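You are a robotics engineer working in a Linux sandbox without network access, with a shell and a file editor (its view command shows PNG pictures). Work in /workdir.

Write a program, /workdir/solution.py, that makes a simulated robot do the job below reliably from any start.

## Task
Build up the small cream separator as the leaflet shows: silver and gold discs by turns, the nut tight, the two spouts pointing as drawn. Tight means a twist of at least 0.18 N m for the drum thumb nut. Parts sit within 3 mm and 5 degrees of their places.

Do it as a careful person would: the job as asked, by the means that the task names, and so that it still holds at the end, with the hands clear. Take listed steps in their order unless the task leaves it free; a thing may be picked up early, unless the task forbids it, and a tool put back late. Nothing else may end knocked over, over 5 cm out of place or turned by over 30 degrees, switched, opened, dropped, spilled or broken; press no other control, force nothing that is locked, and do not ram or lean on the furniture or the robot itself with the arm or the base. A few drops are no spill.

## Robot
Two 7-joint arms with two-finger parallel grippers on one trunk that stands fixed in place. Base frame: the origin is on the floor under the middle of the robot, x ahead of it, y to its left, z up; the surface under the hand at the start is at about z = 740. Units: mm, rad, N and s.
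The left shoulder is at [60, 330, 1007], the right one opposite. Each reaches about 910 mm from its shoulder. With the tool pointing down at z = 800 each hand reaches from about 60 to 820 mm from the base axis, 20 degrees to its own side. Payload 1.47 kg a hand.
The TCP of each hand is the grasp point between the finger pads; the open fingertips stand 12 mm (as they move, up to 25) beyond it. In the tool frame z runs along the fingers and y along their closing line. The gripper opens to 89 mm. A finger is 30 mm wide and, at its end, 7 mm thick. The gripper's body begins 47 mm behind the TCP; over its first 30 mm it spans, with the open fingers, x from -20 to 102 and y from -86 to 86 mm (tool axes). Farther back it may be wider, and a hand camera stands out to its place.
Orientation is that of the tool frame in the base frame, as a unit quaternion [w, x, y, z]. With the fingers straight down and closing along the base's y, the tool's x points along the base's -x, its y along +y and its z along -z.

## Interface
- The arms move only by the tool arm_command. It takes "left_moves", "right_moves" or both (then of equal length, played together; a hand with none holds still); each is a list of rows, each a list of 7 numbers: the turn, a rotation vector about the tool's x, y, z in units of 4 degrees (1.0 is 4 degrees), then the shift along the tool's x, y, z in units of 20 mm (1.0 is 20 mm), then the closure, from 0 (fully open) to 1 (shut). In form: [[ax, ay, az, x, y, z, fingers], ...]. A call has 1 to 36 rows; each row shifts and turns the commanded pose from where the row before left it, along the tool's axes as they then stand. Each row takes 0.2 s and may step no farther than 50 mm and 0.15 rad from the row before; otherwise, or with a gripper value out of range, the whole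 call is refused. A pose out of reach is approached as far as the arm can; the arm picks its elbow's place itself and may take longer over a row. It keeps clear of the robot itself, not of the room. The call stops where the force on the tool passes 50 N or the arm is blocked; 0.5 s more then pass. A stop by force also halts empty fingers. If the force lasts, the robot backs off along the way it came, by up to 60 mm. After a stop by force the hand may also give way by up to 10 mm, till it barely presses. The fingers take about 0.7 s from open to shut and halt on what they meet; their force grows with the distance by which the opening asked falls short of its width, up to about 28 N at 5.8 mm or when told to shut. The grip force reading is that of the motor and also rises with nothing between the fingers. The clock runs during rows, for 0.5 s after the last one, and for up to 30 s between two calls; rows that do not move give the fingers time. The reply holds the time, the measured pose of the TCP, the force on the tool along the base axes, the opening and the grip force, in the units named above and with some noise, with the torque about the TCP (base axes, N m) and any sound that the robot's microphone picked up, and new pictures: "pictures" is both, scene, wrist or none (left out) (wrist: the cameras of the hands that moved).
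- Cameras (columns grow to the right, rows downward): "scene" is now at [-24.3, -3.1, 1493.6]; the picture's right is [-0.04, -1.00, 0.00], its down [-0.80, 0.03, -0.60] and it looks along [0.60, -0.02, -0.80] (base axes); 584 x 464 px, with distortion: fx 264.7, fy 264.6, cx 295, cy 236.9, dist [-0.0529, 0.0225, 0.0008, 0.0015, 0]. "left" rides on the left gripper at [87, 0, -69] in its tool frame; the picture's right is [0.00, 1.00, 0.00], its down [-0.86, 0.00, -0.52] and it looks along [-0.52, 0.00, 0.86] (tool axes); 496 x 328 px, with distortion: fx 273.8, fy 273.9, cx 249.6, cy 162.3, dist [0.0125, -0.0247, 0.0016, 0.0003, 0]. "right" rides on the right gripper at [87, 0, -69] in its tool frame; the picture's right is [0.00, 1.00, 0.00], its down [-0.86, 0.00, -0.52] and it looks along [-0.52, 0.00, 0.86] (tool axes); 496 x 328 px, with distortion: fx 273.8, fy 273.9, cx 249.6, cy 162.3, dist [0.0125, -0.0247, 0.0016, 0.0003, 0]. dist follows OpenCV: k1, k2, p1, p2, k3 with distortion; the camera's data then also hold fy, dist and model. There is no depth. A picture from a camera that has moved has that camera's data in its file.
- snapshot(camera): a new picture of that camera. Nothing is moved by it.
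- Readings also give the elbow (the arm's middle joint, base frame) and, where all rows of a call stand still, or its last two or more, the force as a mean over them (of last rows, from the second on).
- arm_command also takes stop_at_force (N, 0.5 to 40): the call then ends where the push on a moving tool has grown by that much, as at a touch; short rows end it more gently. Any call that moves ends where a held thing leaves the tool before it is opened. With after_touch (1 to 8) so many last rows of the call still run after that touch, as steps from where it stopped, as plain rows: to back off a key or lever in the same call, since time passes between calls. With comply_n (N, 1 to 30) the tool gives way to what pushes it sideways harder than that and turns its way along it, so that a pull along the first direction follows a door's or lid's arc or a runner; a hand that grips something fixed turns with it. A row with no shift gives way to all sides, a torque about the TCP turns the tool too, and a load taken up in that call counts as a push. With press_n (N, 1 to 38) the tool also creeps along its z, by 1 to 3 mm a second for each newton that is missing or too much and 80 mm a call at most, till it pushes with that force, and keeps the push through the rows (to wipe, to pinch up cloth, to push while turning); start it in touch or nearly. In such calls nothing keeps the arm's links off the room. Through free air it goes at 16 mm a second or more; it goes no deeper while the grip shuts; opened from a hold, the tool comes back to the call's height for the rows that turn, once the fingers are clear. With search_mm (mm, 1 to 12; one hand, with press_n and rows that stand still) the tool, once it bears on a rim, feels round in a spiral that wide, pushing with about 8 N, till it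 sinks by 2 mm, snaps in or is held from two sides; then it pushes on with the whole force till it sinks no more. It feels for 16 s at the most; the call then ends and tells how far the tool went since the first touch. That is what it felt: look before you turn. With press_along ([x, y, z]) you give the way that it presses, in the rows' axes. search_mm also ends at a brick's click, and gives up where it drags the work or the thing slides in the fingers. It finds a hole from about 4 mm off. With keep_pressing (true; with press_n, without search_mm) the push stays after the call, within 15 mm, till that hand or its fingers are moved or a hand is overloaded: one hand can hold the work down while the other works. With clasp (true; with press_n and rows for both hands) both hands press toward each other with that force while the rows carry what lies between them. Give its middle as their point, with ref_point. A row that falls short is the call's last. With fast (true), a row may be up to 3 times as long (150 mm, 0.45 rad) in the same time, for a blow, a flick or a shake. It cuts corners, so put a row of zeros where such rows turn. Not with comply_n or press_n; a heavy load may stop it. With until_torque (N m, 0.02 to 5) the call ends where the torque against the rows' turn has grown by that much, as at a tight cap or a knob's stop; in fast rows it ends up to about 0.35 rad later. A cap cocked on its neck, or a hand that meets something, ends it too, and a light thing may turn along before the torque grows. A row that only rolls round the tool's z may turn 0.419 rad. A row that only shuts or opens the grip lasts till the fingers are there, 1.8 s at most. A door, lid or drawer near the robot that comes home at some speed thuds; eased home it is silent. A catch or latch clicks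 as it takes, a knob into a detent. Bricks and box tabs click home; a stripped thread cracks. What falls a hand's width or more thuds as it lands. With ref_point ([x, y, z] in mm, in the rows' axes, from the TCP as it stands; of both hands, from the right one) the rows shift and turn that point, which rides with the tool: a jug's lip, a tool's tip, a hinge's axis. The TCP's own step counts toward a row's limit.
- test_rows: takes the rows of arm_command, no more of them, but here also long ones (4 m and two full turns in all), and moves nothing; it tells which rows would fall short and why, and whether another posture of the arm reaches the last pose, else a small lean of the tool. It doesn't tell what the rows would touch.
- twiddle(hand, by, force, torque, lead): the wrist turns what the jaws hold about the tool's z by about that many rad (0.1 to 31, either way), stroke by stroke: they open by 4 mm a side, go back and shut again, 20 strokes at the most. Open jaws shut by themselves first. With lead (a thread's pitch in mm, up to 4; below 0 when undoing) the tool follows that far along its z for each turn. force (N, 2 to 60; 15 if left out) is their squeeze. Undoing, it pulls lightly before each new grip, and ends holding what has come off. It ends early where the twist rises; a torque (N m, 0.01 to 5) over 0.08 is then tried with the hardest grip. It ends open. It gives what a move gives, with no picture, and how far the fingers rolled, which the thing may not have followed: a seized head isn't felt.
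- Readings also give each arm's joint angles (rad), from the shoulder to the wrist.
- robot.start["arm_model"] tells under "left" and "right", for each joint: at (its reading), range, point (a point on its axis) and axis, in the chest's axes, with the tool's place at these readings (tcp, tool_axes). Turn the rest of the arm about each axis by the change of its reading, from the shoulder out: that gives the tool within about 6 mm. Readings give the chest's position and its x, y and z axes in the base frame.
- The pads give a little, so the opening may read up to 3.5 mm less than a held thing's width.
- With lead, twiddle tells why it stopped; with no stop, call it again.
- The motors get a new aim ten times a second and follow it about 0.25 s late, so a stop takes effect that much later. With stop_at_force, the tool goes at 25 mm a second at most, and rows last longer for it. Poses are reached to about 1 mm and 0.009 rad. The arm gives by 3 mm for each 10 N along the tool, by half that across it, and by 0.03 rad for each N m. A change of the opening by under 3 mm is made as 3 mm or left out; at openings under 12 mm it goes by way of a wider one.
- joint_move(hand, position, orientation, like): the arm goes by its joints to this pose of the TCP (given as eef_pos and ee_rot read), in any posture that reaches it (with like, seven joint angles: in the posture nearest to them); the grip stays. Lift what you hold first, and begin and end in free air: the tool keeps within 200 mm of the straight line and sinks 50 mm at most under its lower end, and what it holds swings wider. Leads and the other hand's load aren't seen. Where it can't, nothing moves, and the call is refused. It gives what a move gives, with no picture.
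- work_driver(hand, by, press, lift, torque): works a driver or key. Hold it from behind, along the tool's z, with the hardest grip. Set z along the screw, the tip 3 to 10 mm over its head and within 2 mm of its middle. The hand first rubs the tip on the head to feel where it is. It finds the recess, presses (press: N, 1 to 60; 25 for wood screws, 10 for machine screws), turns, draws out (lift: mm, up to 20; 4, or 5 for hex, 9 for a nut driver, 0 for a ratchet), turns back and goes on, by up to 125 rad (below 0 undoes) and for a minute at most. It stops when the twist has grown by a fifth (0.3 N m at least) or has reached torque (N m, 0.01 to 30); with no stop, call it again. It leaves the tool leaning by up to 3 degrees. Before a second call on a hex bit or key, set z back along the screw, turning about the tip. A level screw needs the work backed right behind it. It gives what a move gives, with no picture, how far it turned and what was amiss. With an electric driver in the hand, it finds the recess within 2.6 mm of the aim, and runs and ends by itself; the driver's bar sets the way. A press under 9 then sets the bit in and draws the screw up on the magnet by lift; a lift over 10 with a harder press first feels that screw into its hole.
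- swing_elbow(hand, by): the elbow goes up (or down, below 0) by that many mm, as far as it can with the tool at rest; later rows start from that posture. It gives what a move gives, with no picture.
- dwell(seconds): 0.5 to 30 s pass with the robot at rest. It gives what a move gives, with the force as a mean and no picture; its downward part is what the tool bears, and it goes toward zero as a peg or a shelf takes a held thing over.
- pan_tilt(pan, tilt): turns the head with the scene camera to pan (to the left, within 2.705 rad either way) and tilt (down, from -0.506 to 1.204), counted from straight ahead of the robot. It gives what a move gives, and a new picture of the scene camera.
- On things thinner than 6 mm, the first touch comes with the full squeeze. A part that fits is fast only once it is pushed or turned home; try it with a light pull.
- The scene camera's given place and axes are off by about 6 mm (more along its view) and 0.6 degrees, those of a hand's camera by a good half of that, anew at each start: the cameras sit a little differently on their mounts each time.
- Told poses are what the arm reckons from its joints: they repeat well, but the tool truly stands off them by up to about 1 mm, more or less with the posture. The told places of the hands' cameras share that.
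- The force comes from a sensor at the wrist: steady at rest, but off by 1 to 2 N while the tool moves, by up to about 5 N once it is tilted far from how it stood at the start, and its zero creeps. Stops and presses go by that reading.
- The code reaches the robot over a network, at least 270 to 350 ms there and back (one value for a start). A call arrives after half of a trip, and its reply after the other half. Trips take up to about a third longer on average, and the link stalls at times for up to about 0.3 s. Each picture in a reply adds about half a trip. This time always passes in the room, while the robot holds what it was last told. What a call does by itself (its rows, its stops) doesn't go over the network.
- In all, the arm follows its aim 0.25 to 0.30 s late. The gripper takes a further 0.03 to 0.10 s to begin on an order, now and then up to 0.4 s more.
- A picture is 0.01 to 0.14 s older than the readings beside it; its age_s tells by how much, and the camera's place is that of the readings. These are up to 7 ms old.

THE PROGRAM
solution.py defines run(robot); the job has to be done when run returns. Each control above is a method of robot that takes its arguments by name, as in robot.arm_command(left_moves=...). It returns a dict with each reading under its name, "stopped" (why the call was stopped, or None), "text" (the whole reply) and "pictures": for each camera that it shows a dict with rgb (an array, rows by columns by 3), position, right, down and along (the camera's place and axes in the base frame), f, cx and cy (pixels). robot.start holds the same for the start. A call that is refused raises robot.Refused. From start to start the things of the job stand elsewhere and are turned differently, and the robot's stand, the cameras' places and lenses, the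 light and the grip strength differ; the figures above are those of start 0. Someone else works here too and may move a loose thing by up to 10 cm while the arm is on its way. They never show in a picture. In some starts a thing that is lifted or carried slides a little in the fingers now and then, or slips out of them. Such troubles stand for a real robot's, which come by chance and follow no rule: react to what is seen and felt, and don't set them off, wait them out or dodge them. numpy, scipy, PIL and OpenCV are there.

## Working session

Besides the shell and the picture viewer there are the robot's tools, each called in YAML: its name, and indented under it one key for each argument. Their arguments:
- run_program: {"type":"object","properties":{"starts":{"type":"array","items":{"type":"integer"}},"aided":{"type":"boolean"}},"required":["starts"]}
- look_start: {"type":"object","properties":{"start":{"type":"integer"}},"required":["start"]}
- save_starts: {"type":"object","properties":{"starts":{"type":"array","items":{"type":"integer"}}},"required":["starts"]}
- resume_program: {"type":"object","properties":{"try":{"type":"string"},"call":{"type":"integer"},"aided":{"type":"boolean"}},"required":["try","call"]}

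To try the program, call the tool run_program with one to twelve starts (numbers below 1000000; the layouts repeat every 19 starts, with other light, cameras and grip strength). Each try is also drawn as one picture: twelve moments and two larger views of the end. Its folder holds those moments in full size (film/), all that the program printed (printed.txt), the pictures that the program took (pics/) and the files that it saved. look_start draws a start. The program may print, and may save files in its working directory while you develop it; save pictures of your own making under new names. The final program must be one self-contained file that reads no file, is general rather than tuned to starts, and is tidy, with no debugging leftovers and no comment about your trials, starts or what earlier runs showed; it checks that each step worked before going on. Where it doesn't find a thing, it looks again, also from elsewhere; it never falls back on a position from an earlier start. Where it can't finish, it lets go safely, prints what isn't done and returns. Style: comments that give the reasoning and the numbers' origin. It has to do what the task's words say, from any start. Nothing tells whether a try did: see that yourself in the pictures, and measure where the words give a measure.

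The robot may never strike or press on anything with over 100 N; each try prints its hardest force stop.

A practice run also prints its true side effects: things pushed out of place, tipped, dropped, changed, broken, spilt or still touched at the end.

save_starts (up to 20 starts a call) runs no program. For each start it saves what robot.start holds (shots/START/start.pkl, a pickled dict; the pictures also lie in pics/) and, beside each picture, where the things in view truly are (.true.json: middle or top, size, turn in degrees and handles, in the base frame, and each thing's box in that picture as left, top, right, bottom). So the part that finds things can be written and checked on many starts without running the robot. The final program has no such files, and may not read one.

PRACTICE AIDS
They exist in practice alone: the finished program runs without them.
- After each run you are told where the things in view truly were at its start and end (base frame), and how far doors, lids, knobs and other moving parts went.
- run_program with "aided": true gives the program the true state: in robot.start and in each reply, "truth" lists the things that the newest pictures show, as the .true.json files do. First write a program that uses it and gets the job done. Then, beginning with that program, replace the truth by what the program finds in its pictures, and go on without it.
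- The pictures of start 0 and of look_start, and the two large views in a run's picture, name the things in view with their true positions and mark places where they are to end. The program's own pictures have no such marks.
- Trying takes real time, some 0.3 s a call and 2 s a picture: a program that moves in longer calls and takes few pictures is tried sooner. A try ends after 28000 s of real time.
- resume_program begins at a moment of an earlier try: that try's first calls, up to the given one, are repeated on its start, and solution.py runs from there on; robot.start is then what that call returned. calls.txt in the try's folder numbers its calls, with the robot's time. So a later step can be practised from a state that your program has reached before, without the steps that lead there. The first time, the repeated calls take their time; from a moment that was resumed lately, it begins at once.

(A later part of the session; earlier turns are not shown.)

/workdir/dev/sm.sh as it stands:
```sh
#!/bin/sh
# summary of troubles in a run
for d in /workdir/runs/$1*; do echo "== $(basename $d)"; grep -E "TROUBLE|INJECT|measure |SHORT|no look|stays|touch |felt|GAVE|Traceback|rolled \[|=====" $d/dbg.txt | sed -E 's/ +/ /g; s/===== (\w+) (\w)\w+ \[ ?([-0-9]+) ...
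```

```bash
cd /workdir/dev; sed -n 341,669p p1_vision.py
```

```text
    votes = view.alignment(body.world(points[thinned]), tangents[thinned] @ body.axes.T, shifts).mean(1)
    for _ in range(tries):
        shift = shifts[votes.argmax()]
        found = fit([view], body.shifted(np.r_[shift, 0, 0]), spread, blockers, pivot=pivot)
        found.merit = match(view, found, blockers)
        best = max(best, found, key=lambda one: one.merit)
        votes[np.linalg.norm(shifts - shift, axis=1) < 2.5] = -1
        if best.merit > 0.85 or votes.max() < 0:
            break
    return best


def calibrate(views, stand):
    """The camera's true seat on the hand, and the stand's place, from several views of the stand.

    The seat is off by some 4 mm and 0.4 degrees. Each view may also be off by
    0.3 mm of its own, because the tool stands a little off its told pose.
    """
    guesses = []
    for view in views:
        depths = np.arange(-12, 12.1, 2)[:, None, None] * unit(stand.at(105) - view.eye)
        guesses.append(locate(view, stand, (grid(14, 1.2) + depths).reshape(-1, 3), (2, 2, 2, FIXED, FIXED, FIXED)))
    spread = np.r_[[4.0] * 3, [0.007] * 3, 30, 30, 1.0, [0.3] * 3 * len(views)]
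    values = np.zeros(len(spread))

    def placed(trial):
        for view in views:
            view.remount(trial[:6])
        return [stand.shifted(np.r_[trial[6:9] + own, 0, 0]) for own in trial[9:].reshape(-1, 3)]

    for scale in (5.0, 1.0, 0.4, 0.4):
        sights = [sighted(view, guess, 1.5) for view, guess in zip(views, guesses)]
        if None in sights:
            break

        def misses(trial):
            return np.concatenate([((view.project(body.world(points)) - found) * normals).sum(1)
                                   for view, body, (points, _, found, normals) in zip(views, placed(trial), sights)])

        values = solve(misses, values, spread, scale)
        guesses = placed(values)
    quality = min(match(view, guess) for view, guess in zip(views, guesses))
    return values[:6], stand.shifted(np.r_[values[6:9], 0, 0]), quality


def colouring(view, body, blockers=()):
    """The share of the body's visible faces that has its colour."""
    points = body.world(body.shape.skin())
    points = points[view.shows(points, [body, *blockers] if body.tip_angle() < 20 else blockers)]
    if len(points) < 15:
        return 0.0
    return float(tinted(body.kind, view.sample(view.rgb, view.project(points)[None])).mean())


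class Plan:
    """A picture redrawn as a plan of a level plane, where every level circle is round."""

    def __init__(self, view, low, high):
        self.view = view
        self.cell = max(1.3 * view.scale(np.r_[np.clip(view.eye[:2], low, high), TABLE]), 1.2)
        self.places = np.stack(np.meshgrid(*(np.arange(a, b, self.cell) for a, b in zip(low, high))), -1)
        self.levels, self.rings = {}, {}

    def level(self, height):
        """Colours and edge directions on the plane at this height, to the nearest 2 mm."""
        height = 2 * round(height / 2)
        if height not in self.levels:
            pixels = self.view.project(np.dstack([self.places, np.full(self.places.shape[:2], height)]))
            rgb = self.view.sample(self.view.rgb, pixels)
            clear = self.view.sample(self.view.clear, pixels, cv2.INTER_NEAREST)[..., None]
            self.levels[height] = rgb * clear, edge_field(rgb, 0.6) * clear
        return self.levels[height]

    def offsets(self, radius):
        line = np.arange(-int(radius / self.cell) - 2, int(radius / self.cell) + 3) * self.cell
        x, y = np.meshgrid(line.astype(np.float32), line.astype(np.float32))
        return np.hypot(x, y), np.arctan2(y, x)

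    @staticmethod
    def gather(image, kernel):
        return cv2.filter2D(np.ascontiguousarray(image, np.float32), -1, kernel, borderType=cv2.BORDER_CONSTANT)

    def ring_votes(self, radius, height):
        """For each place, how much of a circle round it lies on edges that run its way."""
        if (radius, height) not in self.rings:
            distance, angle = self.offsets(radius)
            band = np.maximum(1 - abs(distance - radius) / self.cell, 0)
            field = self.level(height)[1] / band.sum()
            self.rings[radius, height] = (self.gather(field[..., 0], band * np.cos(2 * angle))
                                          + self.gather(field[..., 1], band * np.sin(2 * angle)))
        return self.rings[radius, height]

    def candidates(self, kind, floor, count):
        """The likeliest places for a part of this kind that stands at the height `floor`."""
        shape = SHAPES[kind]
        radius, height = shape.circles[0]
        distance = self.offsets(radius)[0]
        band = ((distance < radius) & (distance > 0.6 * radius)).astype(np.float32)
        colour = self.gather(tinted(kind, self.level(floor + height)[0]), band / band.sum())
        if colour.max() < 0.25:
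            return []
        votes = np.mean([self.ring_votes(radius, floor + height) for radius, height in shape.circles], 0)
        votes = votes * np.minimum(colour, 0.6)
        peaks = (votes == ndimage.maximum_filter(votes, int(16 / self.cell) + 1)) & (votes > 0.1)
        order = np.argsort(-votes[peaks])[:count]
        return [Body(kind, np.r_[place, floor]) for place in self.places[peaks][order]]


# The heights of the peg board, of a disc that rests on its peg's shoulder, and of the floor of the stand's cup.
BOARD, PEG_SHOULDER, CUP = TABLE + 12, TABLE + 22, TABLE + 90
ON_PEGS = ("silver", "gold", "top")
# The leaflet's steps, each with the height over the table at which the part's foot comes to rest.
STEPS = [("base", 95.0), ("silver", 105.5), ("gold", 110.3), ("silver", 115.0), ("gold", 119.8), ("silver", 124.5),
         ("top", 129.3), ("hood", 103.0), ("nut", 163.0), ("milk", 104.0), ("cream", 134.0), ("chamber", 164.0),
         ("float", 183.0), ("tank", 201.0)]
# The leaflet's top view draws the spouts at these angles from the crank.
TROUGHS = {"milk": 135.0, "cream": -135.0}
PERIODS = {"base": 90.0, "milk": 360.0, "cream": 360.0}


def detect(view, kinds, low=(150, -850), high=(1100, 650)):
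    """The upright parts of these kinds that a picture shows in an area, each with its merit."""
    rows, columns = view.clear.shape
    corners = view.on_level([(0, 0), (columns, 0), (0, rows), (columns, rows)], TABLE)[:, :2]
    low, high = np.maximum(low, corners.min(0) - 40), np.minimum(high, corners.max(0) + 40)
    if (high - low).min() < 20:
        return []
    plan, found = Plan(view, low, high), []
    for kind in kinds:
        for floor in (PEG_SHOULDER, TABLE) if kind in ON_PEGS else (TABLE,):
            for guess in plan.candidates(kind, floor, 5 if kind in ON_PEGS + ('nut',) else 2):
                wide = guess.shape.radius > 50
                body = locate(view, guess, grid(9 if wide else 2, 1.0), STANDING, tries=1 + 2 * wide)
                body.merit *= min(1.0, colouring(view, body) / 0.75) * min(1.0, 0.5 + visible_outline(view, body)[3])
                if body.merit > 0.4:
                    body.swell = 0.0
                    found.append(body)
    return found


def attitudes(count):
    """Axes for a part: upright, upside down, and spread evenly in between along a golden-angle spiral."""
    tips = np.arccos(np.linspace(1, -1, count))
    return Rotation.from_euler("ZY", np.c_[2.4 * np.arange(count), tips]).as_matrix()


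def strays(view, kind, known, floor):
    """Points over this floor where the picture has a patch of this kind's colour and size that no known body explains."""
    shape, mask = SHAPES[kind], (tinted(kind, view.rgb) * view.clear).astype(np.float32)
    level = floor + min(shape.radius, shape.height) / 2
    hulls = [body.world(body.shape.hull) for body in known if body.kind != "stand"]
    for x, y, radius, top in (cylinder for body in known for cylinder in appendages(body)):
        hulls.append(turned([(radius, 0, top), (radius, 0, top - 20)], np.arange(0, 360, 30.0)).reshape(-1, 3) + [x, y, 0])
    explained = np.zeros(mask.shape, bool)
    for hull in hulls:
        if ((hull - view.eye) @ view.axes[2]).min() > 60:
            cover = np.zeros(mask.shape, np.uint8)
            cv2.fillConvexPoly(cover, cv2.convexHull(np.round(view.project(hull)).astype(np.int32)), 1)
            if (mask * cover).sum() > 0.3 * cover.sum():
                explained |= cover > 0
    mask[explained] = 0
    size = shape.radius / view.scale(view.on_level(view.centre, level)[0])
    patches = cv2.GaussianBlur(mask, (0, 0), 0.5 * size) - 0.8 * cv2.GaussianBlur(mask, (0, 0), 1.2 * size)
    peaks = (patches == ndimage.maximum_filter(patches, int(1.5 * size))) & (patches > 0.17)
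    if not peaks.any():
        return []
    return view.on_level(np.argwhere(peaks)[np.argsort(-patches[peaks]), ::-1], level)


def tumbled(view, kind, point, floor, blockers):
    """The best few fits of a part that lies anyhow on this floor near a point. Attitudes are tried 8 degrees apart."""
    shape, scale, voted = SHAPES[kind], view.scale(point), []
    shifts, ray = grid(0.45 * shape.radius + 4, 1.5 * scale), unit(view.eye - point)
    for axes in attitudes(650):
        body = Body(kind, point - shape.height / 2 * axes[:, 2], axes)
        body.foot += (floor + 3 - body.lowest()) / ray[2] * ray
        points, tangents, _, _ = visible_outline(view, body)
        if len(points) > 20:
            thinned = slice(None, None, 1 + len(points) // 90)
            votes = view.alignment(body.world(points[thinned]), tangents[thinned] @ axes.T, shifts).mean(1)
            body.foot += shifts[votes.argmax()]
            voted.append((votes.max(), body))
    found = []
    for _, body in sorted(voted, key=lambda pair: -pair[0]):
        if len(found) < 8 and all(body.axes[:, 2] @ other.axes[:, 2] < 0.95 for other in found):
            found.append(body)
    return sorted((judged([view], body, blockers) for body in found), key=lambda body: -body.merit)[:4]


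def judged(views, body, blockers):
    """The body fitted to these pictures in any attitude, with its merit by edges and colour."""
    body = fit(views, body, (2, 2, 2, 0.08, 0.08, 0.1), blockers, body.shape.height / 2, (3.0, 2.0, 1.4, 1.2))
    body.merit = np.mean([match(view, body, blockers) * min(1.0, colouring(view, body, blockers) / 0.6) for view in views])
    return body


def triangulate(views, guess, floor, blockers):
    """The part near a guess that suits all these pictures: each one's fits slide along its sight to suit the others."""
    best = judged(views, guess, blockers)
    for view in views:
        point = (best if best.merit > 0.45 else guess).middle()
        for body in tumbled(view, guess.kind, point, floor, blockers):
            shifts, votes = np.arange(-25.0, 50)[:, None] * unit(view.eye - body.middle()), 0
            for other in views:
                points, tangents, _, _ = visible_outline(other, body, blockers)
                if len(points) > 12:
                    votes = votes + other.alignment(body.world(points), tangents @ body.axes.T, shifts).mean(1)
            body = judged(views, body.shifted(np.r_[shifts[np.argmax(votes)], 0, 0]), blockers)
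            best = max(best, body, key=lambda one: one.merit)
    return best


def appendages(body):
    """Upright cylinders (x, y, radius, top) over a spout's trough, or over the stand's plate corners, hub and handle."""
    if body.yaw is None or body.kind == "base":
        return np.zeros((0, 4))
    parts = [(x, y, 26, 13) for x in (-33, 33) for y in (-43, 43)]
    parts += [(x, 0, 17, 82) for x in (66, 84)] + [(x, 0, 15, 35) for x in (108, 122, 136)]
    parts = np.array([(x, 0, 13, 24) for x in range(62, 118, 11)] if body.kind in TROUGHS else parts, float)
    middles = body.foot + turned(parts[:, :3] * [1, 1, 0], np.array([body.yaw]))[0]
    return np.c_[middles[:, :2], parts[:, 2], body.foot[2] + parts[:, 3]]


def footprint(body):
    """Upright cylinders (x, y, radius, top) that cover a part."""
    foot, shape = body.foot, body.shape
    if body.tip_angle() > 10:
        hull, middle = body.world(shape.hull), body.middle()[:2]
        return np.array([(*middle, np.linalg.norm(hull[:, :2] - middle, axis=1).max(), hull[:, 2].max())])
    return np.vstack([[(*foot[:2], radius, foot[2] + top) for radius, top in shape.steps], appendages(body)])


def overlap(one, other):
    """Whether two standing parts would take up the same room."""
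    a, b = footprint(one)[:, None], footprint(other)
    return bool((np.linalg.norm(a[..., :2] - b[:, :2], axis=2) < a[..., 2] + b[:, 2] - 6).any())


def trough_direction(view, body):
    """Where a spout's trough points, or None if not most of it shows.

    The trough is 22 mm wide and reaches out to 123 mm; its top falls from 24 to
    18 mm. Its colour finds it, and its long top edges then give the direction.
    """
    def strip(angles, across, below):
        way, side = toward(angles)[:, None, None], toward(angles + 90)[:, None, None]
        out = np.arange(66.0, 119, 4)[:, None]
        local = out * way + np.array(across)[:, None, None] * side + (30.2 - 0.1 * out - below) * UP
        return (body.foot + local @ Rotation.align_vectors([body.axes[:, 2]], [UP])[0].as_matrix().T).reshape(-1, 3)

    def coloured(points):
        seen = view.shows(points, [body])
        return (tinted(body.kind, view.sample(view.rgb, view.project(points)[None]))[0] & seen).reshape(len(angles), -1)

    angles = np.arange(0.0, 360, 2)
    flanks = coloured(strip(angles, (-22, 22), 4)).mean(1)
    shares = coloured(strip(angles, (-9, -3, 3, 9), 4)).mean(1) - 0.8 * flanks
    if shares.max() < 0.6:
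        return None
    angles = angles[shares.argmax()] + np.arange(-5, 5.1, 0.25)
    points = strip(angles, (-11.2, -8, 8, 11.2), 0)
    tangents = np.repeat(toward(angles) - 0.1 * UP, len(points) // len(angles), axis=0)
    votes = (view.alignment(points, tangents)[0] * view.shows(points, [body])).reshape(len(angles), -1)
    return wrap(angles[ndimage.gaussian_filter1d(votes.mean(1), 3).argmax()])


def crank_direction(views, stand):
    """Where the crank points: the foot plate's edges (108 by 128 mm) give the line, the black hub the end."""
    angles, line = np.arange(0, 360, 0.5), np.linspace(-0.9, 0.9, 12)
    plate = [(54 * end, 64 * along, 8) for end in (-1, 1) for along in line]
    plate += [(54 * along, 64 * end, 8) for end in (-1, 1) for along in line]
    edges = stand.foot + turned(plate, angles).reshape(-1, 3)
    tangents = turned([(0, 1, 0)] * 24 + [(1, 0, 0)] * 24, angles).reshape(-1, 3)
    hub = stand.foot + turned([(x, y, 76) for x in (72, 82, 92) for y in (-7, 0, 7)], angles).reshape(-1, 3)
    votes = np.zeros(len(angles))
    for view in views:
        dark = (view.sample(view.rgb, view.project(hub)[None])[0].max(1) < 75) & view.shows(hub)
        straight = np.concatenate([view.alignment(points, way)[0] * view.shows(points, [stand])
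                                   for points, way in zip(np.split(edges, 4), np.split(tangents, 4))])
        dark = ndimage.uniform_filter1d(dark.reshape(len(angles), -1).mean(1), 60, mode="wrap")
        votes += straight.reshape(len(angles), -1).mean(1) + 0.3 * dark
    return wrap(angles[ndimage.gaussian_filter1d(votes, 2, mode="wrap").argmax()])


def socket_direction(view, base, blockers=()):
    """The turn of the drum base's square socket, and how plainly it shows.

    Four red marks on the side of the flange stand over the socket's flats.
    """
    angles = np.arange(0.0, 360, 1)
    points = base.world(turned([(34.3, 0, height) for height in (1.5, 3, 4.5)], angles).reshape(-1, 3))
    red, green, _ = view.sample(view.rgb, view.project(points)[None])[0].T
    facing = (unit(view.eye - points) * unit((points - base.foot) * [1, 1, 0])).sum(1) > 0.12
    seen = (facing & view.shows(points, blockers)).reshape(360, -1).all(1)
    redness = ((red - green) / (red + green + 30)).reshape(360, -1).mean(1)
    peaks = ndimage.gaussian_filter1d(redness, 1.5, mode="wrap") - ndimage.median_filter(redness, 25, mode="wrap")
    peaks = (peaks * seen).reshape(4, 90).sum(0)
    return float(peaks.argmax()), peaks.max()


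def find_leaflet(view):
    """The middle of the leaflet's lower edge and the direction in which it leans back, or None.

    It is an A3 sheet that leans by 27 degrees: paper inside its outline, mat below and beside it.
    """
    hue, saturation, value = np.moveaxis(cv2.cvtColor(view.rgb / 255, cv2.COLOR_RGB2HSV), -1, 0)
    mat = (hue > 70) & (hue < 190) & (saturation > 0.12)
    if not mat.any():
        return None
    bright = value > 1.4 * np.median(value[mat & (saturation >= np.median(saturation[mat]))])
    paper, mat = bright & (saturation < 0.35), mat & ~bright
    maps = [cv2.GaussianBlur(mask.astype(np.float32), (0, 0), 1.0) for mask in (paper, mat)]

    def sheet(pairs):
        return [(0.454 * up, along, 0.891 * up) for along, up in pairs]

    row = np.linspace(-195, 195, 14)
    inside = sheet([(along, 10) for along in row] + [(end * 202, up) for end in (-1, 1) for up in (25, 60, 95, 130)])
    outside = [(-14, along, 0) for along in row] + sheet([(end * 224, up) for end in (-1, 1) for up in (5, 20, 35, 50)])
    best = (0.0, np.array([750.0, -100.0, TABLE]), 0.0)
    for reach, step, swing, turn in ((480, 12, 40, 4), (15, 3, 5, 1)):
        places = best[1] + grid(reach, step)
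        for angle in best[2] + np.arange(-swing, swing + 1, turn):
            both = [view.sample(image, view.project(places[:, None] + turned(points, np.array([angle]))))
                    for image, points in zip(maps, (inside, outside))]
            votes = (both[0] * both[1]).mean(1)
            if votes.max() > best[0]:
                best = (votes.max(), places[votes.argmax()], angle)
    return best[1:] if best[0] > 0.35 else None
```

```bash
cd /workdir/dev; ./sm.sh 028_start28 | tail -40; cat lg.py; cat ed.py
```

```text
[853] measure chamber [ 661.6 -480.5 760.6] tip 179.7 low -2.1 0.6
[853] TROUBLE no hand can take the float chamber
[861] measure chamber [ 763.7 -685.4 802.4 ] tip 112.4 low 1.5 0.3
[863] measure chamber [ 851.5 -352.8 783.2] tip 121.0 low -16.8 0.3
[866] measure chamber [ 771.9 -421.3 801.9] tip 76.4 low 3.5 0.2
[869] measure chamber [ 935.9 -586.0 778.0] tip 86.3 low -19.3 0.5
[874] measure chamber [608. 155.8 803.6] tip 67.9 low 5.7 0.3
[876] measure chamber [624.2 306.6 785.2] tip 85.9 low -12.2 0.3
[879] measure chamber [777.6 319.1 802.2] tip 93.2 low 4.4 0.3
[882] measure chamber [ 437.0 -175.9 806.6] tip 112.7 low 5.7 0.3
[885] measure chamber [419.3 309.7 790.8] tip 94.7 low -7.3 0.3
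[888] measure chamber [707.3 46.0 800.3 ] tip 86.2 low 2.8 0.3
[892] measure chamber [ 661.9 -480.2 760.2] tip 179.5 low -2.7 0.7
[892] TROUBLE no hand can take the float chamber
[900] measure chamber [ 858.8 -337.1 781.8] tip 80.0 low -16.3 0.4
[902] measure chamber [ 792.2 -685.4 803.0] tip 85.0 low 5.3 0.3
[905] measure chamber [ 894.9 -573. 800.4] tip 96.3 low 1.7 0.4
[908] measure chamber [ 853.7 -369.2 798.2] tip 80.2 low -0.0 0.3
[910] measure chamber [ 832.1 -589.1 803.4] tip 80.5 low 5.2 0.4
[915] measure chamber [557.2 85.5 800.2] tip 55.5 low 3.6 0.2
[917] measure chamber [604.6 296.3 813.1] tip 78.1 low 14.8 0.3
[920] measure chamber [776.8 318.1 800.9] tip 94.0 low 2.8 0.3
[923] measure chamber [ 475.2 -181.4 778.8] tip 62.9 low -18.8 0.3
[926] measure chamber [437.5 300.7 802.8] tip 101.8 low 2.8 0.2
[932] measure chamber [ 588.8 -210.0 791.5] tip 122.0 low -8.3 0.2
[936] measure chamber [508.2 -97.5 802.8] tip 121.9 low 2.9 0.2
[939] measure chamber [ 853.7 -387.5 796.5] tip 80.7 low -1.6 0.4
[941] measure chamber [ 795.4 -167.1 784.9] tip 85.1 low -12.6 0.4
[945] measure chamber [ 457.2 -263.1 785.0] tip 71.3 low -13.2 0.3
[947] measure chamber [ 626.9 -589.1 801.8] tip 74.8 low 3.4 0.2
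[950] measure chamber [ 669.3 -214.8 779.8] tip 136.1 low -15.5 0.3
[952] measure chamber [ 931.9 -587.1 799.2] tip 99.1 low -0.1 0.5
[958] measure chamber [462.2 45.3 790.5] tip 58.0 low -6.5 0.2
[961] measure chamber [843.4 -71.5 795.4] tip 74.5 low -2.9 0.4
[965] measure chamber [485.7 -52.5 789.0] tip 112.4 low -11.8 0.3
[967] measure chamber [454.4 -19.3 797.5] tip 49.0 low 2.5 0.2
[971] measure chamber [ 899.2 -135.5 799.6] tip 77.6 low 1.2 0.4
[974] measure chamber [ 661.7 -480.4 760.6] tip 179.7 low -2.1 0.6
[974] TROUBLE no hand can take the float chamber
[979] GAVE UP chamber
import os; os.environ['OMP_NUM_THREADS']='1'; os.environ['OPENBLAS_NUM_THREADS']='1'
import pickle,glob,json,numpy as np,cv2
from PIL import Image
np.set_printoptions(precision=2,suppress=True,linewidth=200)
def rundir(r):
    r=str(r); a,_,b=r.partition(':'); return glob.glob(f'/workdir/runs/{int(a):03d}_start{b or "*"}')[0]
def load(r):
    L=pickle.load(open(rundir(r)+'/log.pkl','rb'))
    for e in L:
        for p in e['rep']['pictures'].values(): p['rgb']=cv2.imdecode(p['rgb'],1)
    return L
def sheet(ims,out,cols,labels=None):
    H=max(i.shape[0] for i in ims);W=max(i.shape[1] for i in ims)
    ims=[np.ascontiguousarray(np.pad(i,((0,H-i.shape[0]),(0,W-i.shape[1]),(0,0)))) for i in ims]
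    for i,l in zip(ims,labels or []): cv2.putText(i,str(l),(3,15),0,.5,(255,0,255),2)
    while len(ims)%cols: ims.append(ims[0]*0)
    Image.fromarray(np.vstack([np.hstack(ims[i:i+cols]) for i in range(0,len(ims),cols)])).save(out)
if __name__=='__main__':
    import sys
    # lg.py run sel scale cols [crop]
    L=load(sys.argv[1]); sel=sys.argv[2].split(','); sc=float(sys.argv[3]); cols=int(sys.argv[4])
    rng=[range(int(s.split('-')[0]),int(s.split('-')[1])+1) for s in sel if '-' in s]
    crop=[int(v) for v in sys.argv[5].split(',')] if len(sys.argv)>5 else None
    ims=[];lab=[]
    for e in L:
        if e['tag'] in sel or str(e['n']) in sel or any(e['n'] in r for r in rng):
            for c,p in e['rep']['pictures'].items():
                im=p['rgb']
                if crop: im=im[crop[1]:crop[3],crop[0]:crop[2]]
                ims.append(cv2.resize(im,None,fx=sc,fy=sc,interpolation=cv2.INTER_CUBIC if sc>=1 else cv2.INTER_AREA)); lab.append(f"{e['n']} {e['tag']}")
    sheet(ims,'/workdir/tmp/a.png',cols,lab)
class Ed:
    def __init__(s,f): s.f=f; s.s=open(f).read()
    def __call__(s,a,b):
        assert s.s.count(a)==1,(s.s.count(a),a); s.s=s.s.replace(a,b)
    def span(s,a,z,b):
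        i=s.s.index(a); j=s.s.index(z,i) if z else len(s.s); s.s=s.s[:i]+b+s.s[j:]
    def __enter__(s): return s
    def __exit__(s,t,*a):
        if t is None: open(s.f,'w').write(s.s)
```

```bash
cd /workdir/dev; ./sm.sh 028_start28 | grep -n -i chamber | head -14; python3 lg.py 28:28 890,891,892 1.5 2
```

```text
156:[671] =chamber:r(588,-608)
157:[676] INJECT chamber 15
159:[685] measure chamber [ 661.6 -480.3 760.5 ] tip 179.9 low -2.0 0.7
160:[685] TROUBLE no hand can take the float chamber
161:[693] measure chamber [ 794.3 -681. 807.1] tip 93.5 low 9.2 0.4
162:[695] measure chamber [ 776.6 -409.3 803.3] tip 97.5 low 4.2 0.2
163:[699] measure chamber [ 855.1 -345.8 797.9] tip 79.9 low -0.2 0.3
164:[701] measure chamber [ 932.3 -585.8 784.9] tip 86.3 low -12.4 0.5
165:[706] measure chamber [588.8 304.4 811.9] tip 121.8 low 11.9 0.3
166:[708] measure chamber [489.4 340.8 775.8] tip 86.6 low -21.4 0.3
167:[711] measure chamber [787.0 318.4 804.3] tip 93.0 low 6.6 0.3
168:[715] measure chamber [521.2 38.7 803.8] tip 121.0 low 3.7 0.3
169:[721] measure chamber [ 560.5 -204.8 794.7] tip 128.5 low -3.5 0.3
170:[726] measure chamber [ 796.4 -168.8 810.7 ] tip 84.5 low 12.9 0.4
```

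View /workdir/tmp/a.png

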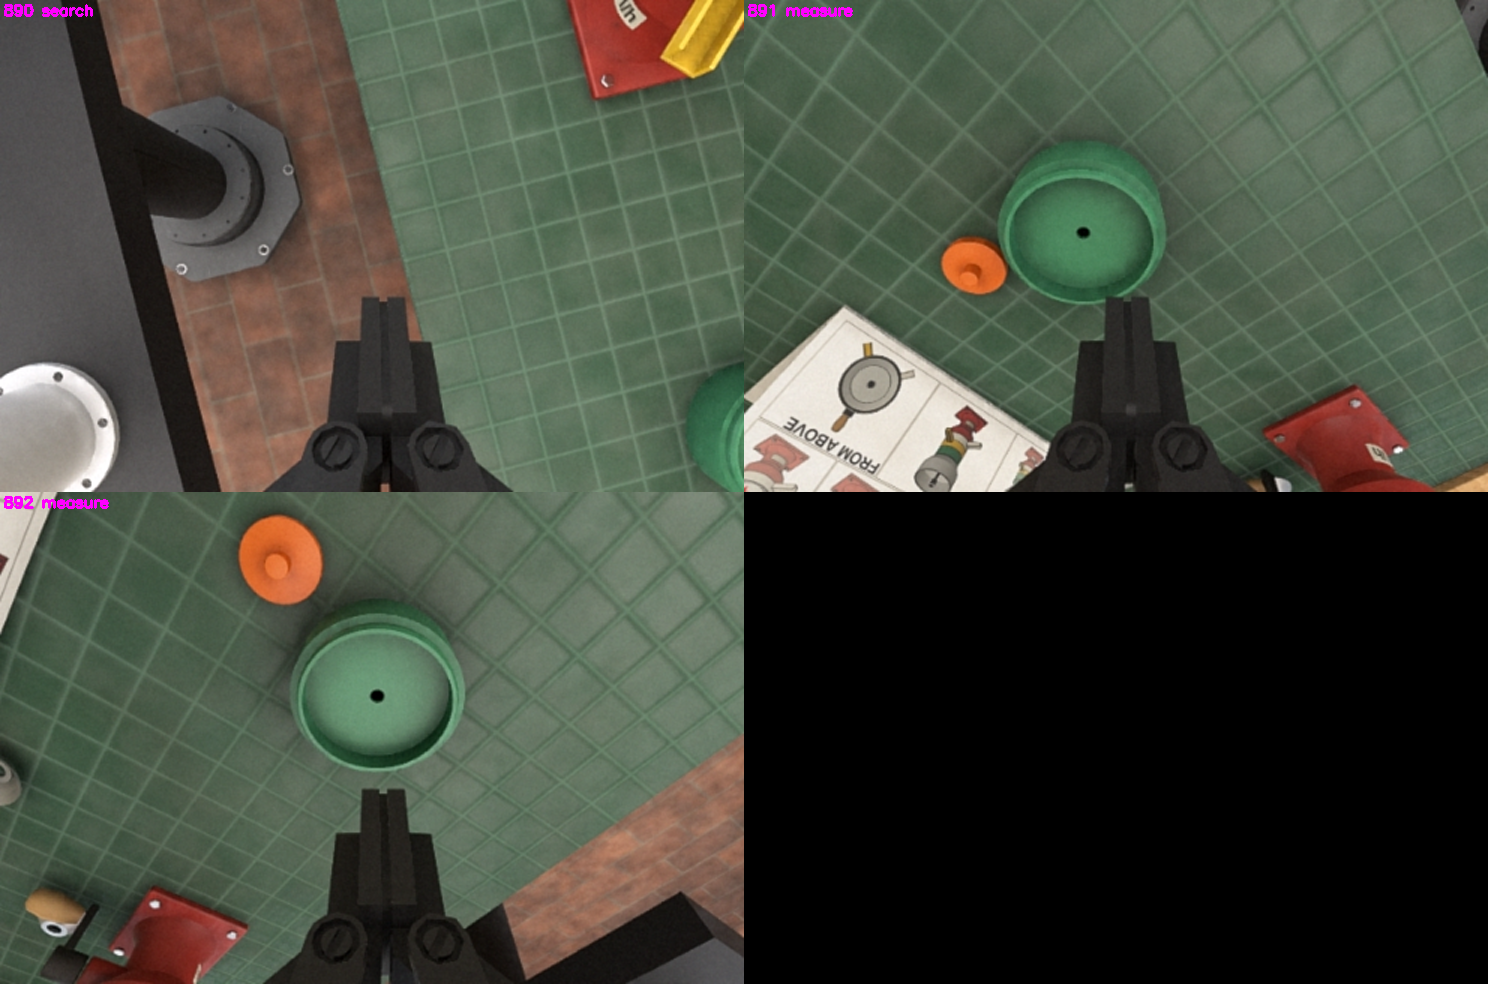

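```bash
cd /workdir/dev; mkdir -p bak3; cp p*.py hook.py bak3/; grep -h -E "strays|measure " /workdir/runs/02[5-8]*/dbg.txt | awk '/strays/{s=$0; next} {print s; print; s=""}' | grep -B1 -E "measure.* (0\.[6-9]|1\.)[0-9]*$" | grep -v "^--" | grep -v '^$' | cut -c1-170 | head -90
```

```text
[11]   strays silver [([656.0, 324.0, 748.0], 0.92), ([474.0, 64.0, 748.0], 0.75), ([480.0, 103.0, 748.0], 0.69)]
[13]   measure silver [656.66 324.36 749.67] tip 178.43 low 1.07 0.82
[28]   strays gold [([552.0, -265.0, 748.0], 1.0), ([533.0, -107.0, 748.0], 0.92), ([678.0, 7.0, 748.0], 0.59)]
[31]   measure gold [ 550.06 -264.53  748.78] tip 178.01 low 0.08 0.83
[44]   strays silver [([617.0, 249.0, 748.0], 0.98), ([638.0, -50.0, 748.0], 0.53), ([470.0, 43.0, 748.0], 0.65)]
[47]   measure silver [616.33 248.35 748.68] tip 0.33 low 0.27 0.97
[105]   strays gold [([391.0, 71.0, 748.0], 1.0), ([490.0, 278.0, 748.0], 0.68), ([428.0, 325.0, 748.0], 0.54)]
[108]   measure gold [390.27  71.29 748.71] tip 1.13 low -0.09 0.96
[41]   strays base [([670.0, -41.0, 757.0], 0.72)]
[43]   measure base [670.51 -41.35 779.27] tip 0.33 low 0.18 0.79
[86]   strays gold [([432.0, 58.0, 748.0], 0.96), ([428.0, 237.0, 748.0], 0.65), ([423.0, 155.0, 748.0], 0.82)]
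[89]   measure gold [431.61  56.03 756.11] tip 14.42 low 1.19 0.94
[102]   strays gold [([501.0, -400.0, 748.0], 1.0), ([547.0, -221.0, 748.0], 0.88)]
[105]   measure gold [ 499.65 -400.78  748.16] tip 0.12 low -0.14 0.96
[196]   strays gold [([502.0, -402.0, 748.0], 0.97), ([547.0, -220.0, 748.0], 0.85)]
[199]   measure gold [ 501.59 -402.81  748.22] tip 0.91 low -0.47 0.96
[249]   strays gold [([587.0, 40.0, 748.0], 0.92), ([546.0, -231.0, 748.0], 0.92), ([634.0, -108.0, 748.0], 0.46)]
[251]   measure gold [ 542.71 -227.61  748.41] tip 100.31 low -17.92 0.64
[253]   measure gold [588.2   40.72 748.99] tip 0.32 low 0.59 0.89
[281]   strays gold [([546.0, -226.0, 748.0], 1.0), ([420.0, 144.0, 748.0], 0.86), ([421.0, 84.0, 748.0], 0.85)]
[283]   measure gold [ 545.57 -224.87  764.68] tip 100.37 low -1.65 0.74
[292]   strays gold [([546.0, -226.0, 748.0], 1.0), ([632.0, -97.0, 748.0], 0.69), ([420.0, 80.0, 748.0], 1.0)]
[295]   measure gold [ 546.75 -227.03  745.95] tip 89.08 low -22.18 0.76
[298]   strays gold [([337.0, -186.0, 748.0], 0.98), ([634.0, -97.0, 748.0], 0.37)]
[300]   measure gold [ 345.14 -186.98  748.63] tip 178.96 low 0.15 0.87
[415]   strays cream [([619.0, -340.0, 759.0], 0.74)]
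[418]   measure cream [ 608.26 -306.83  758.71] tip 0.55 low -0.8 0.96
[40]   strays base [([438.0, -89.0, 757.0], 0.9), ([303.0, -5.0, 757.0], 0.45), ([641.0, -166.0, 757.0], 0.0), ([589.0, -145.0, 847.0], 0.15)]
[43]   measure base [438.51 -89.08 780.25] tip 0.2 low 1.23 0.8
[98]   strays silver [([649.0, -45.0, 748.0], 0.95), ([688.0, -167.0, 748.0], 0.71)]
[101]   measure silver [649.3  -47.03 749.12] tip 1.16 low 0.31 0.84
[145]   strays silver [([648.0, -43.0, 748.0], 0.9), ([690.0, -167.0, 748.0], 0.5)]
[148]   measure silver [648.39 -46.81 749.31] tip 1.26 low 0.45 0.89
[157]   strays silver [([648.0, -42.0, 748.0], 0.97), ([691.0, -167.0, 748.0], 0.49)]
[160]   measure silver [648.43 -46.55 749.06] tip 0.85 low 0.4 0.86
[169]   strays silver [([647.0, -44.0, 748.0], 0.95), ([690.0, -168.0, 748.0], 0.55)]
[172]   measure silver [648.15 -46.68 749.32] tip 1.21 low 0.48 0.82
[194]   measure silver [606.68 -99.3  864.25] tip 140.23 low 109.6 0.75
[328]   measure hood [ 597.38 -150.62  873.95] tip 2.21 low 102.93 0.88
[341]   measure hood [ 597.27 -151.08  874.79] tip 2.39 low 103.66 0.82
[366]   strays nut [([736.0, -154.0, 746.0], 0.77), ([711.0, -151.0, 746.0], 0.82), ([659.0, -20.0, 746.0], 1.0)]
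[369]   measure nut [657.24 -16.22 746.9 ] tip 2.25 low -0.11 0.93
[470]   strays milk [([348.0, -320.0, 759.0], 0.63), ([457.0, -233.0, 759.0], 0.29), ([576.0, -60.0, 759.0], 0.15)]
[472]   measure milk [ 407.92 -271.24  761.41] tip 0.5 low 1.94 0.77
[513]   strays milk [([350.0, -321.0, 759.0], 0.54), ([570.0, -54.0, 759.0], 0.11), ([457.0, -234.0, 759.0], 0.34), ([606.0, -105.0, 849.0], 0.12)]
[515]   measure milk [ 408.76 -272.19  761.24] tip 0.65 low 1.63 0.75
[556]   strays milk [([356.0, -323.0, 759.0], 0.69), ([568.0, -54.0, 759.0], 0.13), ([457.0, -235.0, 759.0], 0.31), ([602.0, -105.0, 849.0], 0.12)]
[558]   measure milk [ 409.25 -272.21  760.97] tip 0.98 low 1.07 0.73
[599]   strays milk [([351.0, -322.0, 759.0], 0.63), ([567.0, -54.0, 759.0], 0.1), ([456.0, -236.0, 759.0], 0.42), ([604.0, -105.0, 849.0], 0.17)]
[601]   measure milk [ 408.68 -274.28  761.36] tip 0.73 low 1.69 0.75
[42]   strays base [([751.0, -26.0, 757.0], 0.92)]
[44]   measure base [752.36 -25.3  777.44] tip 0.22 low -1.59 0.98
[75]   strays base [([714.0, 132.0, 757.0], 0.99), ([678.0, -149.0, 757.0], 0.07)]
[78]   measure base [711.55 131.48 779.9 ] tip 0.15 low 0.91 0.86
[107]   strays silver [([442.0, -44.0, 748.0], 0.94), ([284.0, 28.0, 748.0], 0.78), ([251.0, -75.0, 748.0], 0.69)]
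[110]   measure silver [441.92 -48.07 754.52] tip 14.0 low -0.23 0.96
[151]   strays silver [([449.0, 7.0, 748.0], 0.92), ([312.0, -33.0, 748.0], 0.84), ([277.0, -138.0, 748.0], 0.75)]
[153]   measure silver [448.48  -6.66 760.98] tip 179.04 low 12.51 0.84
[166]   strays silver [([659.0, 174.0, 748.0], 0.94)]
[169]   measure silver [659.86 175.64 748.82] tip 0.87 low 0.15 0.94
[186]   strays silver [([724.0, 15.0, 748.0], 0.96), ([545.0, -251.0, 748.0], 0.33), ([679.0, -129.0, 748.0], 0.7)]
[188]   measure silver [725.91  14.92 747.66] tip 0.33 low -0.75 0.96
[531]   strays silver [([726.0, 14.0, 748.0], 0.97), ([543.0, -252.0, 748.0], 0.35), ([677.0, -128.0, 748.0], 0.62)]
[533]   measure silver [725.72  14.78 748.77] tip 0.35 low 0.35 0.97
[539]   strays silver [([726.0, 13.0, 748.0], 0.99), ([679.0, -127.0, 748.0], 0.72), ([557.0, -102.0, 748.0], 0.0), ([603.0, -75.0, 838.0], 0.7)]
[541]   measure silver [725.69  14.72 749.08] tip 0.3 low 0.68 0.98
[547]   strays silver [([725.0, 14.0, 748.0], 0.98), ([676.0, -129.0, 748.0], 0.54), ([558.0, -103.0, 748.0], 0.0), ([605.0, -75.0, 838.0], 0.52)]
[549]   measure silver [725.48  14.76 747.11] tip 0.37 low -1.32 0.97
[555]   strays silver [([726.0, 13.0, 748.0], 0.96), ([678.0, -128.0, 748.0], 0.52), ([554.0, -102.0, 748.0], 0.0), ([603.0, -75.0, 838.0], 0.59)]
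[557]   measure silver [725.8   14.73 749.21] tip 0.11 low 0.91 0.97
[563]   strays silver [([726.0, 13.0, 748.0], 0.96), ([678.0, -128.0, 748.0], 0.49), ([559.0, -103.0, 748.0], 0.0), ([605.0, -75.0, 838.0], 0.38)]
[565]   measure silver [725.67  14.76 748.73] tip 0.14 low 0.41 0.97
[658]   measure cream [ 703.27 -249.48  758.78] tip 0.29 low -0.49 0.98
[684]   strays chamber [([638.0, -377.0, 762.0], 0.99), ([762.0, -198.0, 762.0], 0.57), ([768.0, -300.0, 762.0], 0.44)]
[687]   measure chamber [ 638.6  -372.11  762.08] tip 0.33 low -0.73 0.99
[43]   strays base [([389.0, -20.0, 757.0], 1.0), ([241.0, 40.0, 757.0], 0.37), ([403.0, -241.0, 757.0], 0.45), ([494.0, -96.0, 847.0], 0.23)]
[46]   measure base [388.97 -20.69 779.02] tip 0.07 low 0.08 0.91
[124]   strays silver [([389.0, -53.0, 748.0], 0.99), ([430.0, 123.0, 748.0], 0.95), ([236.0, 108.0, 748.0], 0.79)]
[126]   measure silver [387.51 -60.35 748.8 ] tip 0.03 low 0.54 0.98
[174]   strays hood [([380.0, -138.0, 757.0], 1.0), ([429.0, 114.0, 757.0], 0.53), ([144.0, -106.0, 757.0], 0.6), ([516.0, -100.0, 847.0], 0.17)]
[177]   measure hood [ 381.61 -139.95  770.35] tip 0.22 low 0.48 1.0
[202]   strays nut [([640.0, -94.0, 746.0], 0.74), ([550.0, -280.0, 746.0], 0.75), ([555.0, -322.0, 746.0], 0.74)]
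[205]   measure nut [ 551.79 -300.12  752.23] tip 107.82 low -2.23 0.77
[211]   strays nut [([548.0, -281.0, 746.0], 0.81), ([552.0, -323.0, 746.0], 0.87), ([609.0, -93.0, 746.0], 0.73)]
[214]   measure nut [ 551.52 -303.5   750.43] tip 102.26 low -3.75 0.67
[220]   strays nut [([548.0, -281.0, 746.0], 0.8), ([551.0, -322.0, 746.0], 0.85), ([610.0, -92.0, 746.0], 0.72)]
[223]   measure nut [ 555.57 -310.18  733.29] tip 90.22 low -19.84 0.67
[227]   measure nut [ 548.71 -301.14  761.3 ] tip 105.86 low 6.92 0.7
[233]   strays nut [([548.0, -280.0, 746.0], 0.78), ([551.0, -322.0, 746.0], 0.9), ([637.0, -91.0, 746.0], 0.79)]
[236]   measure nut [ 549.17 -300.11  761.03] tip 76.0 low 6.75 0.7
```

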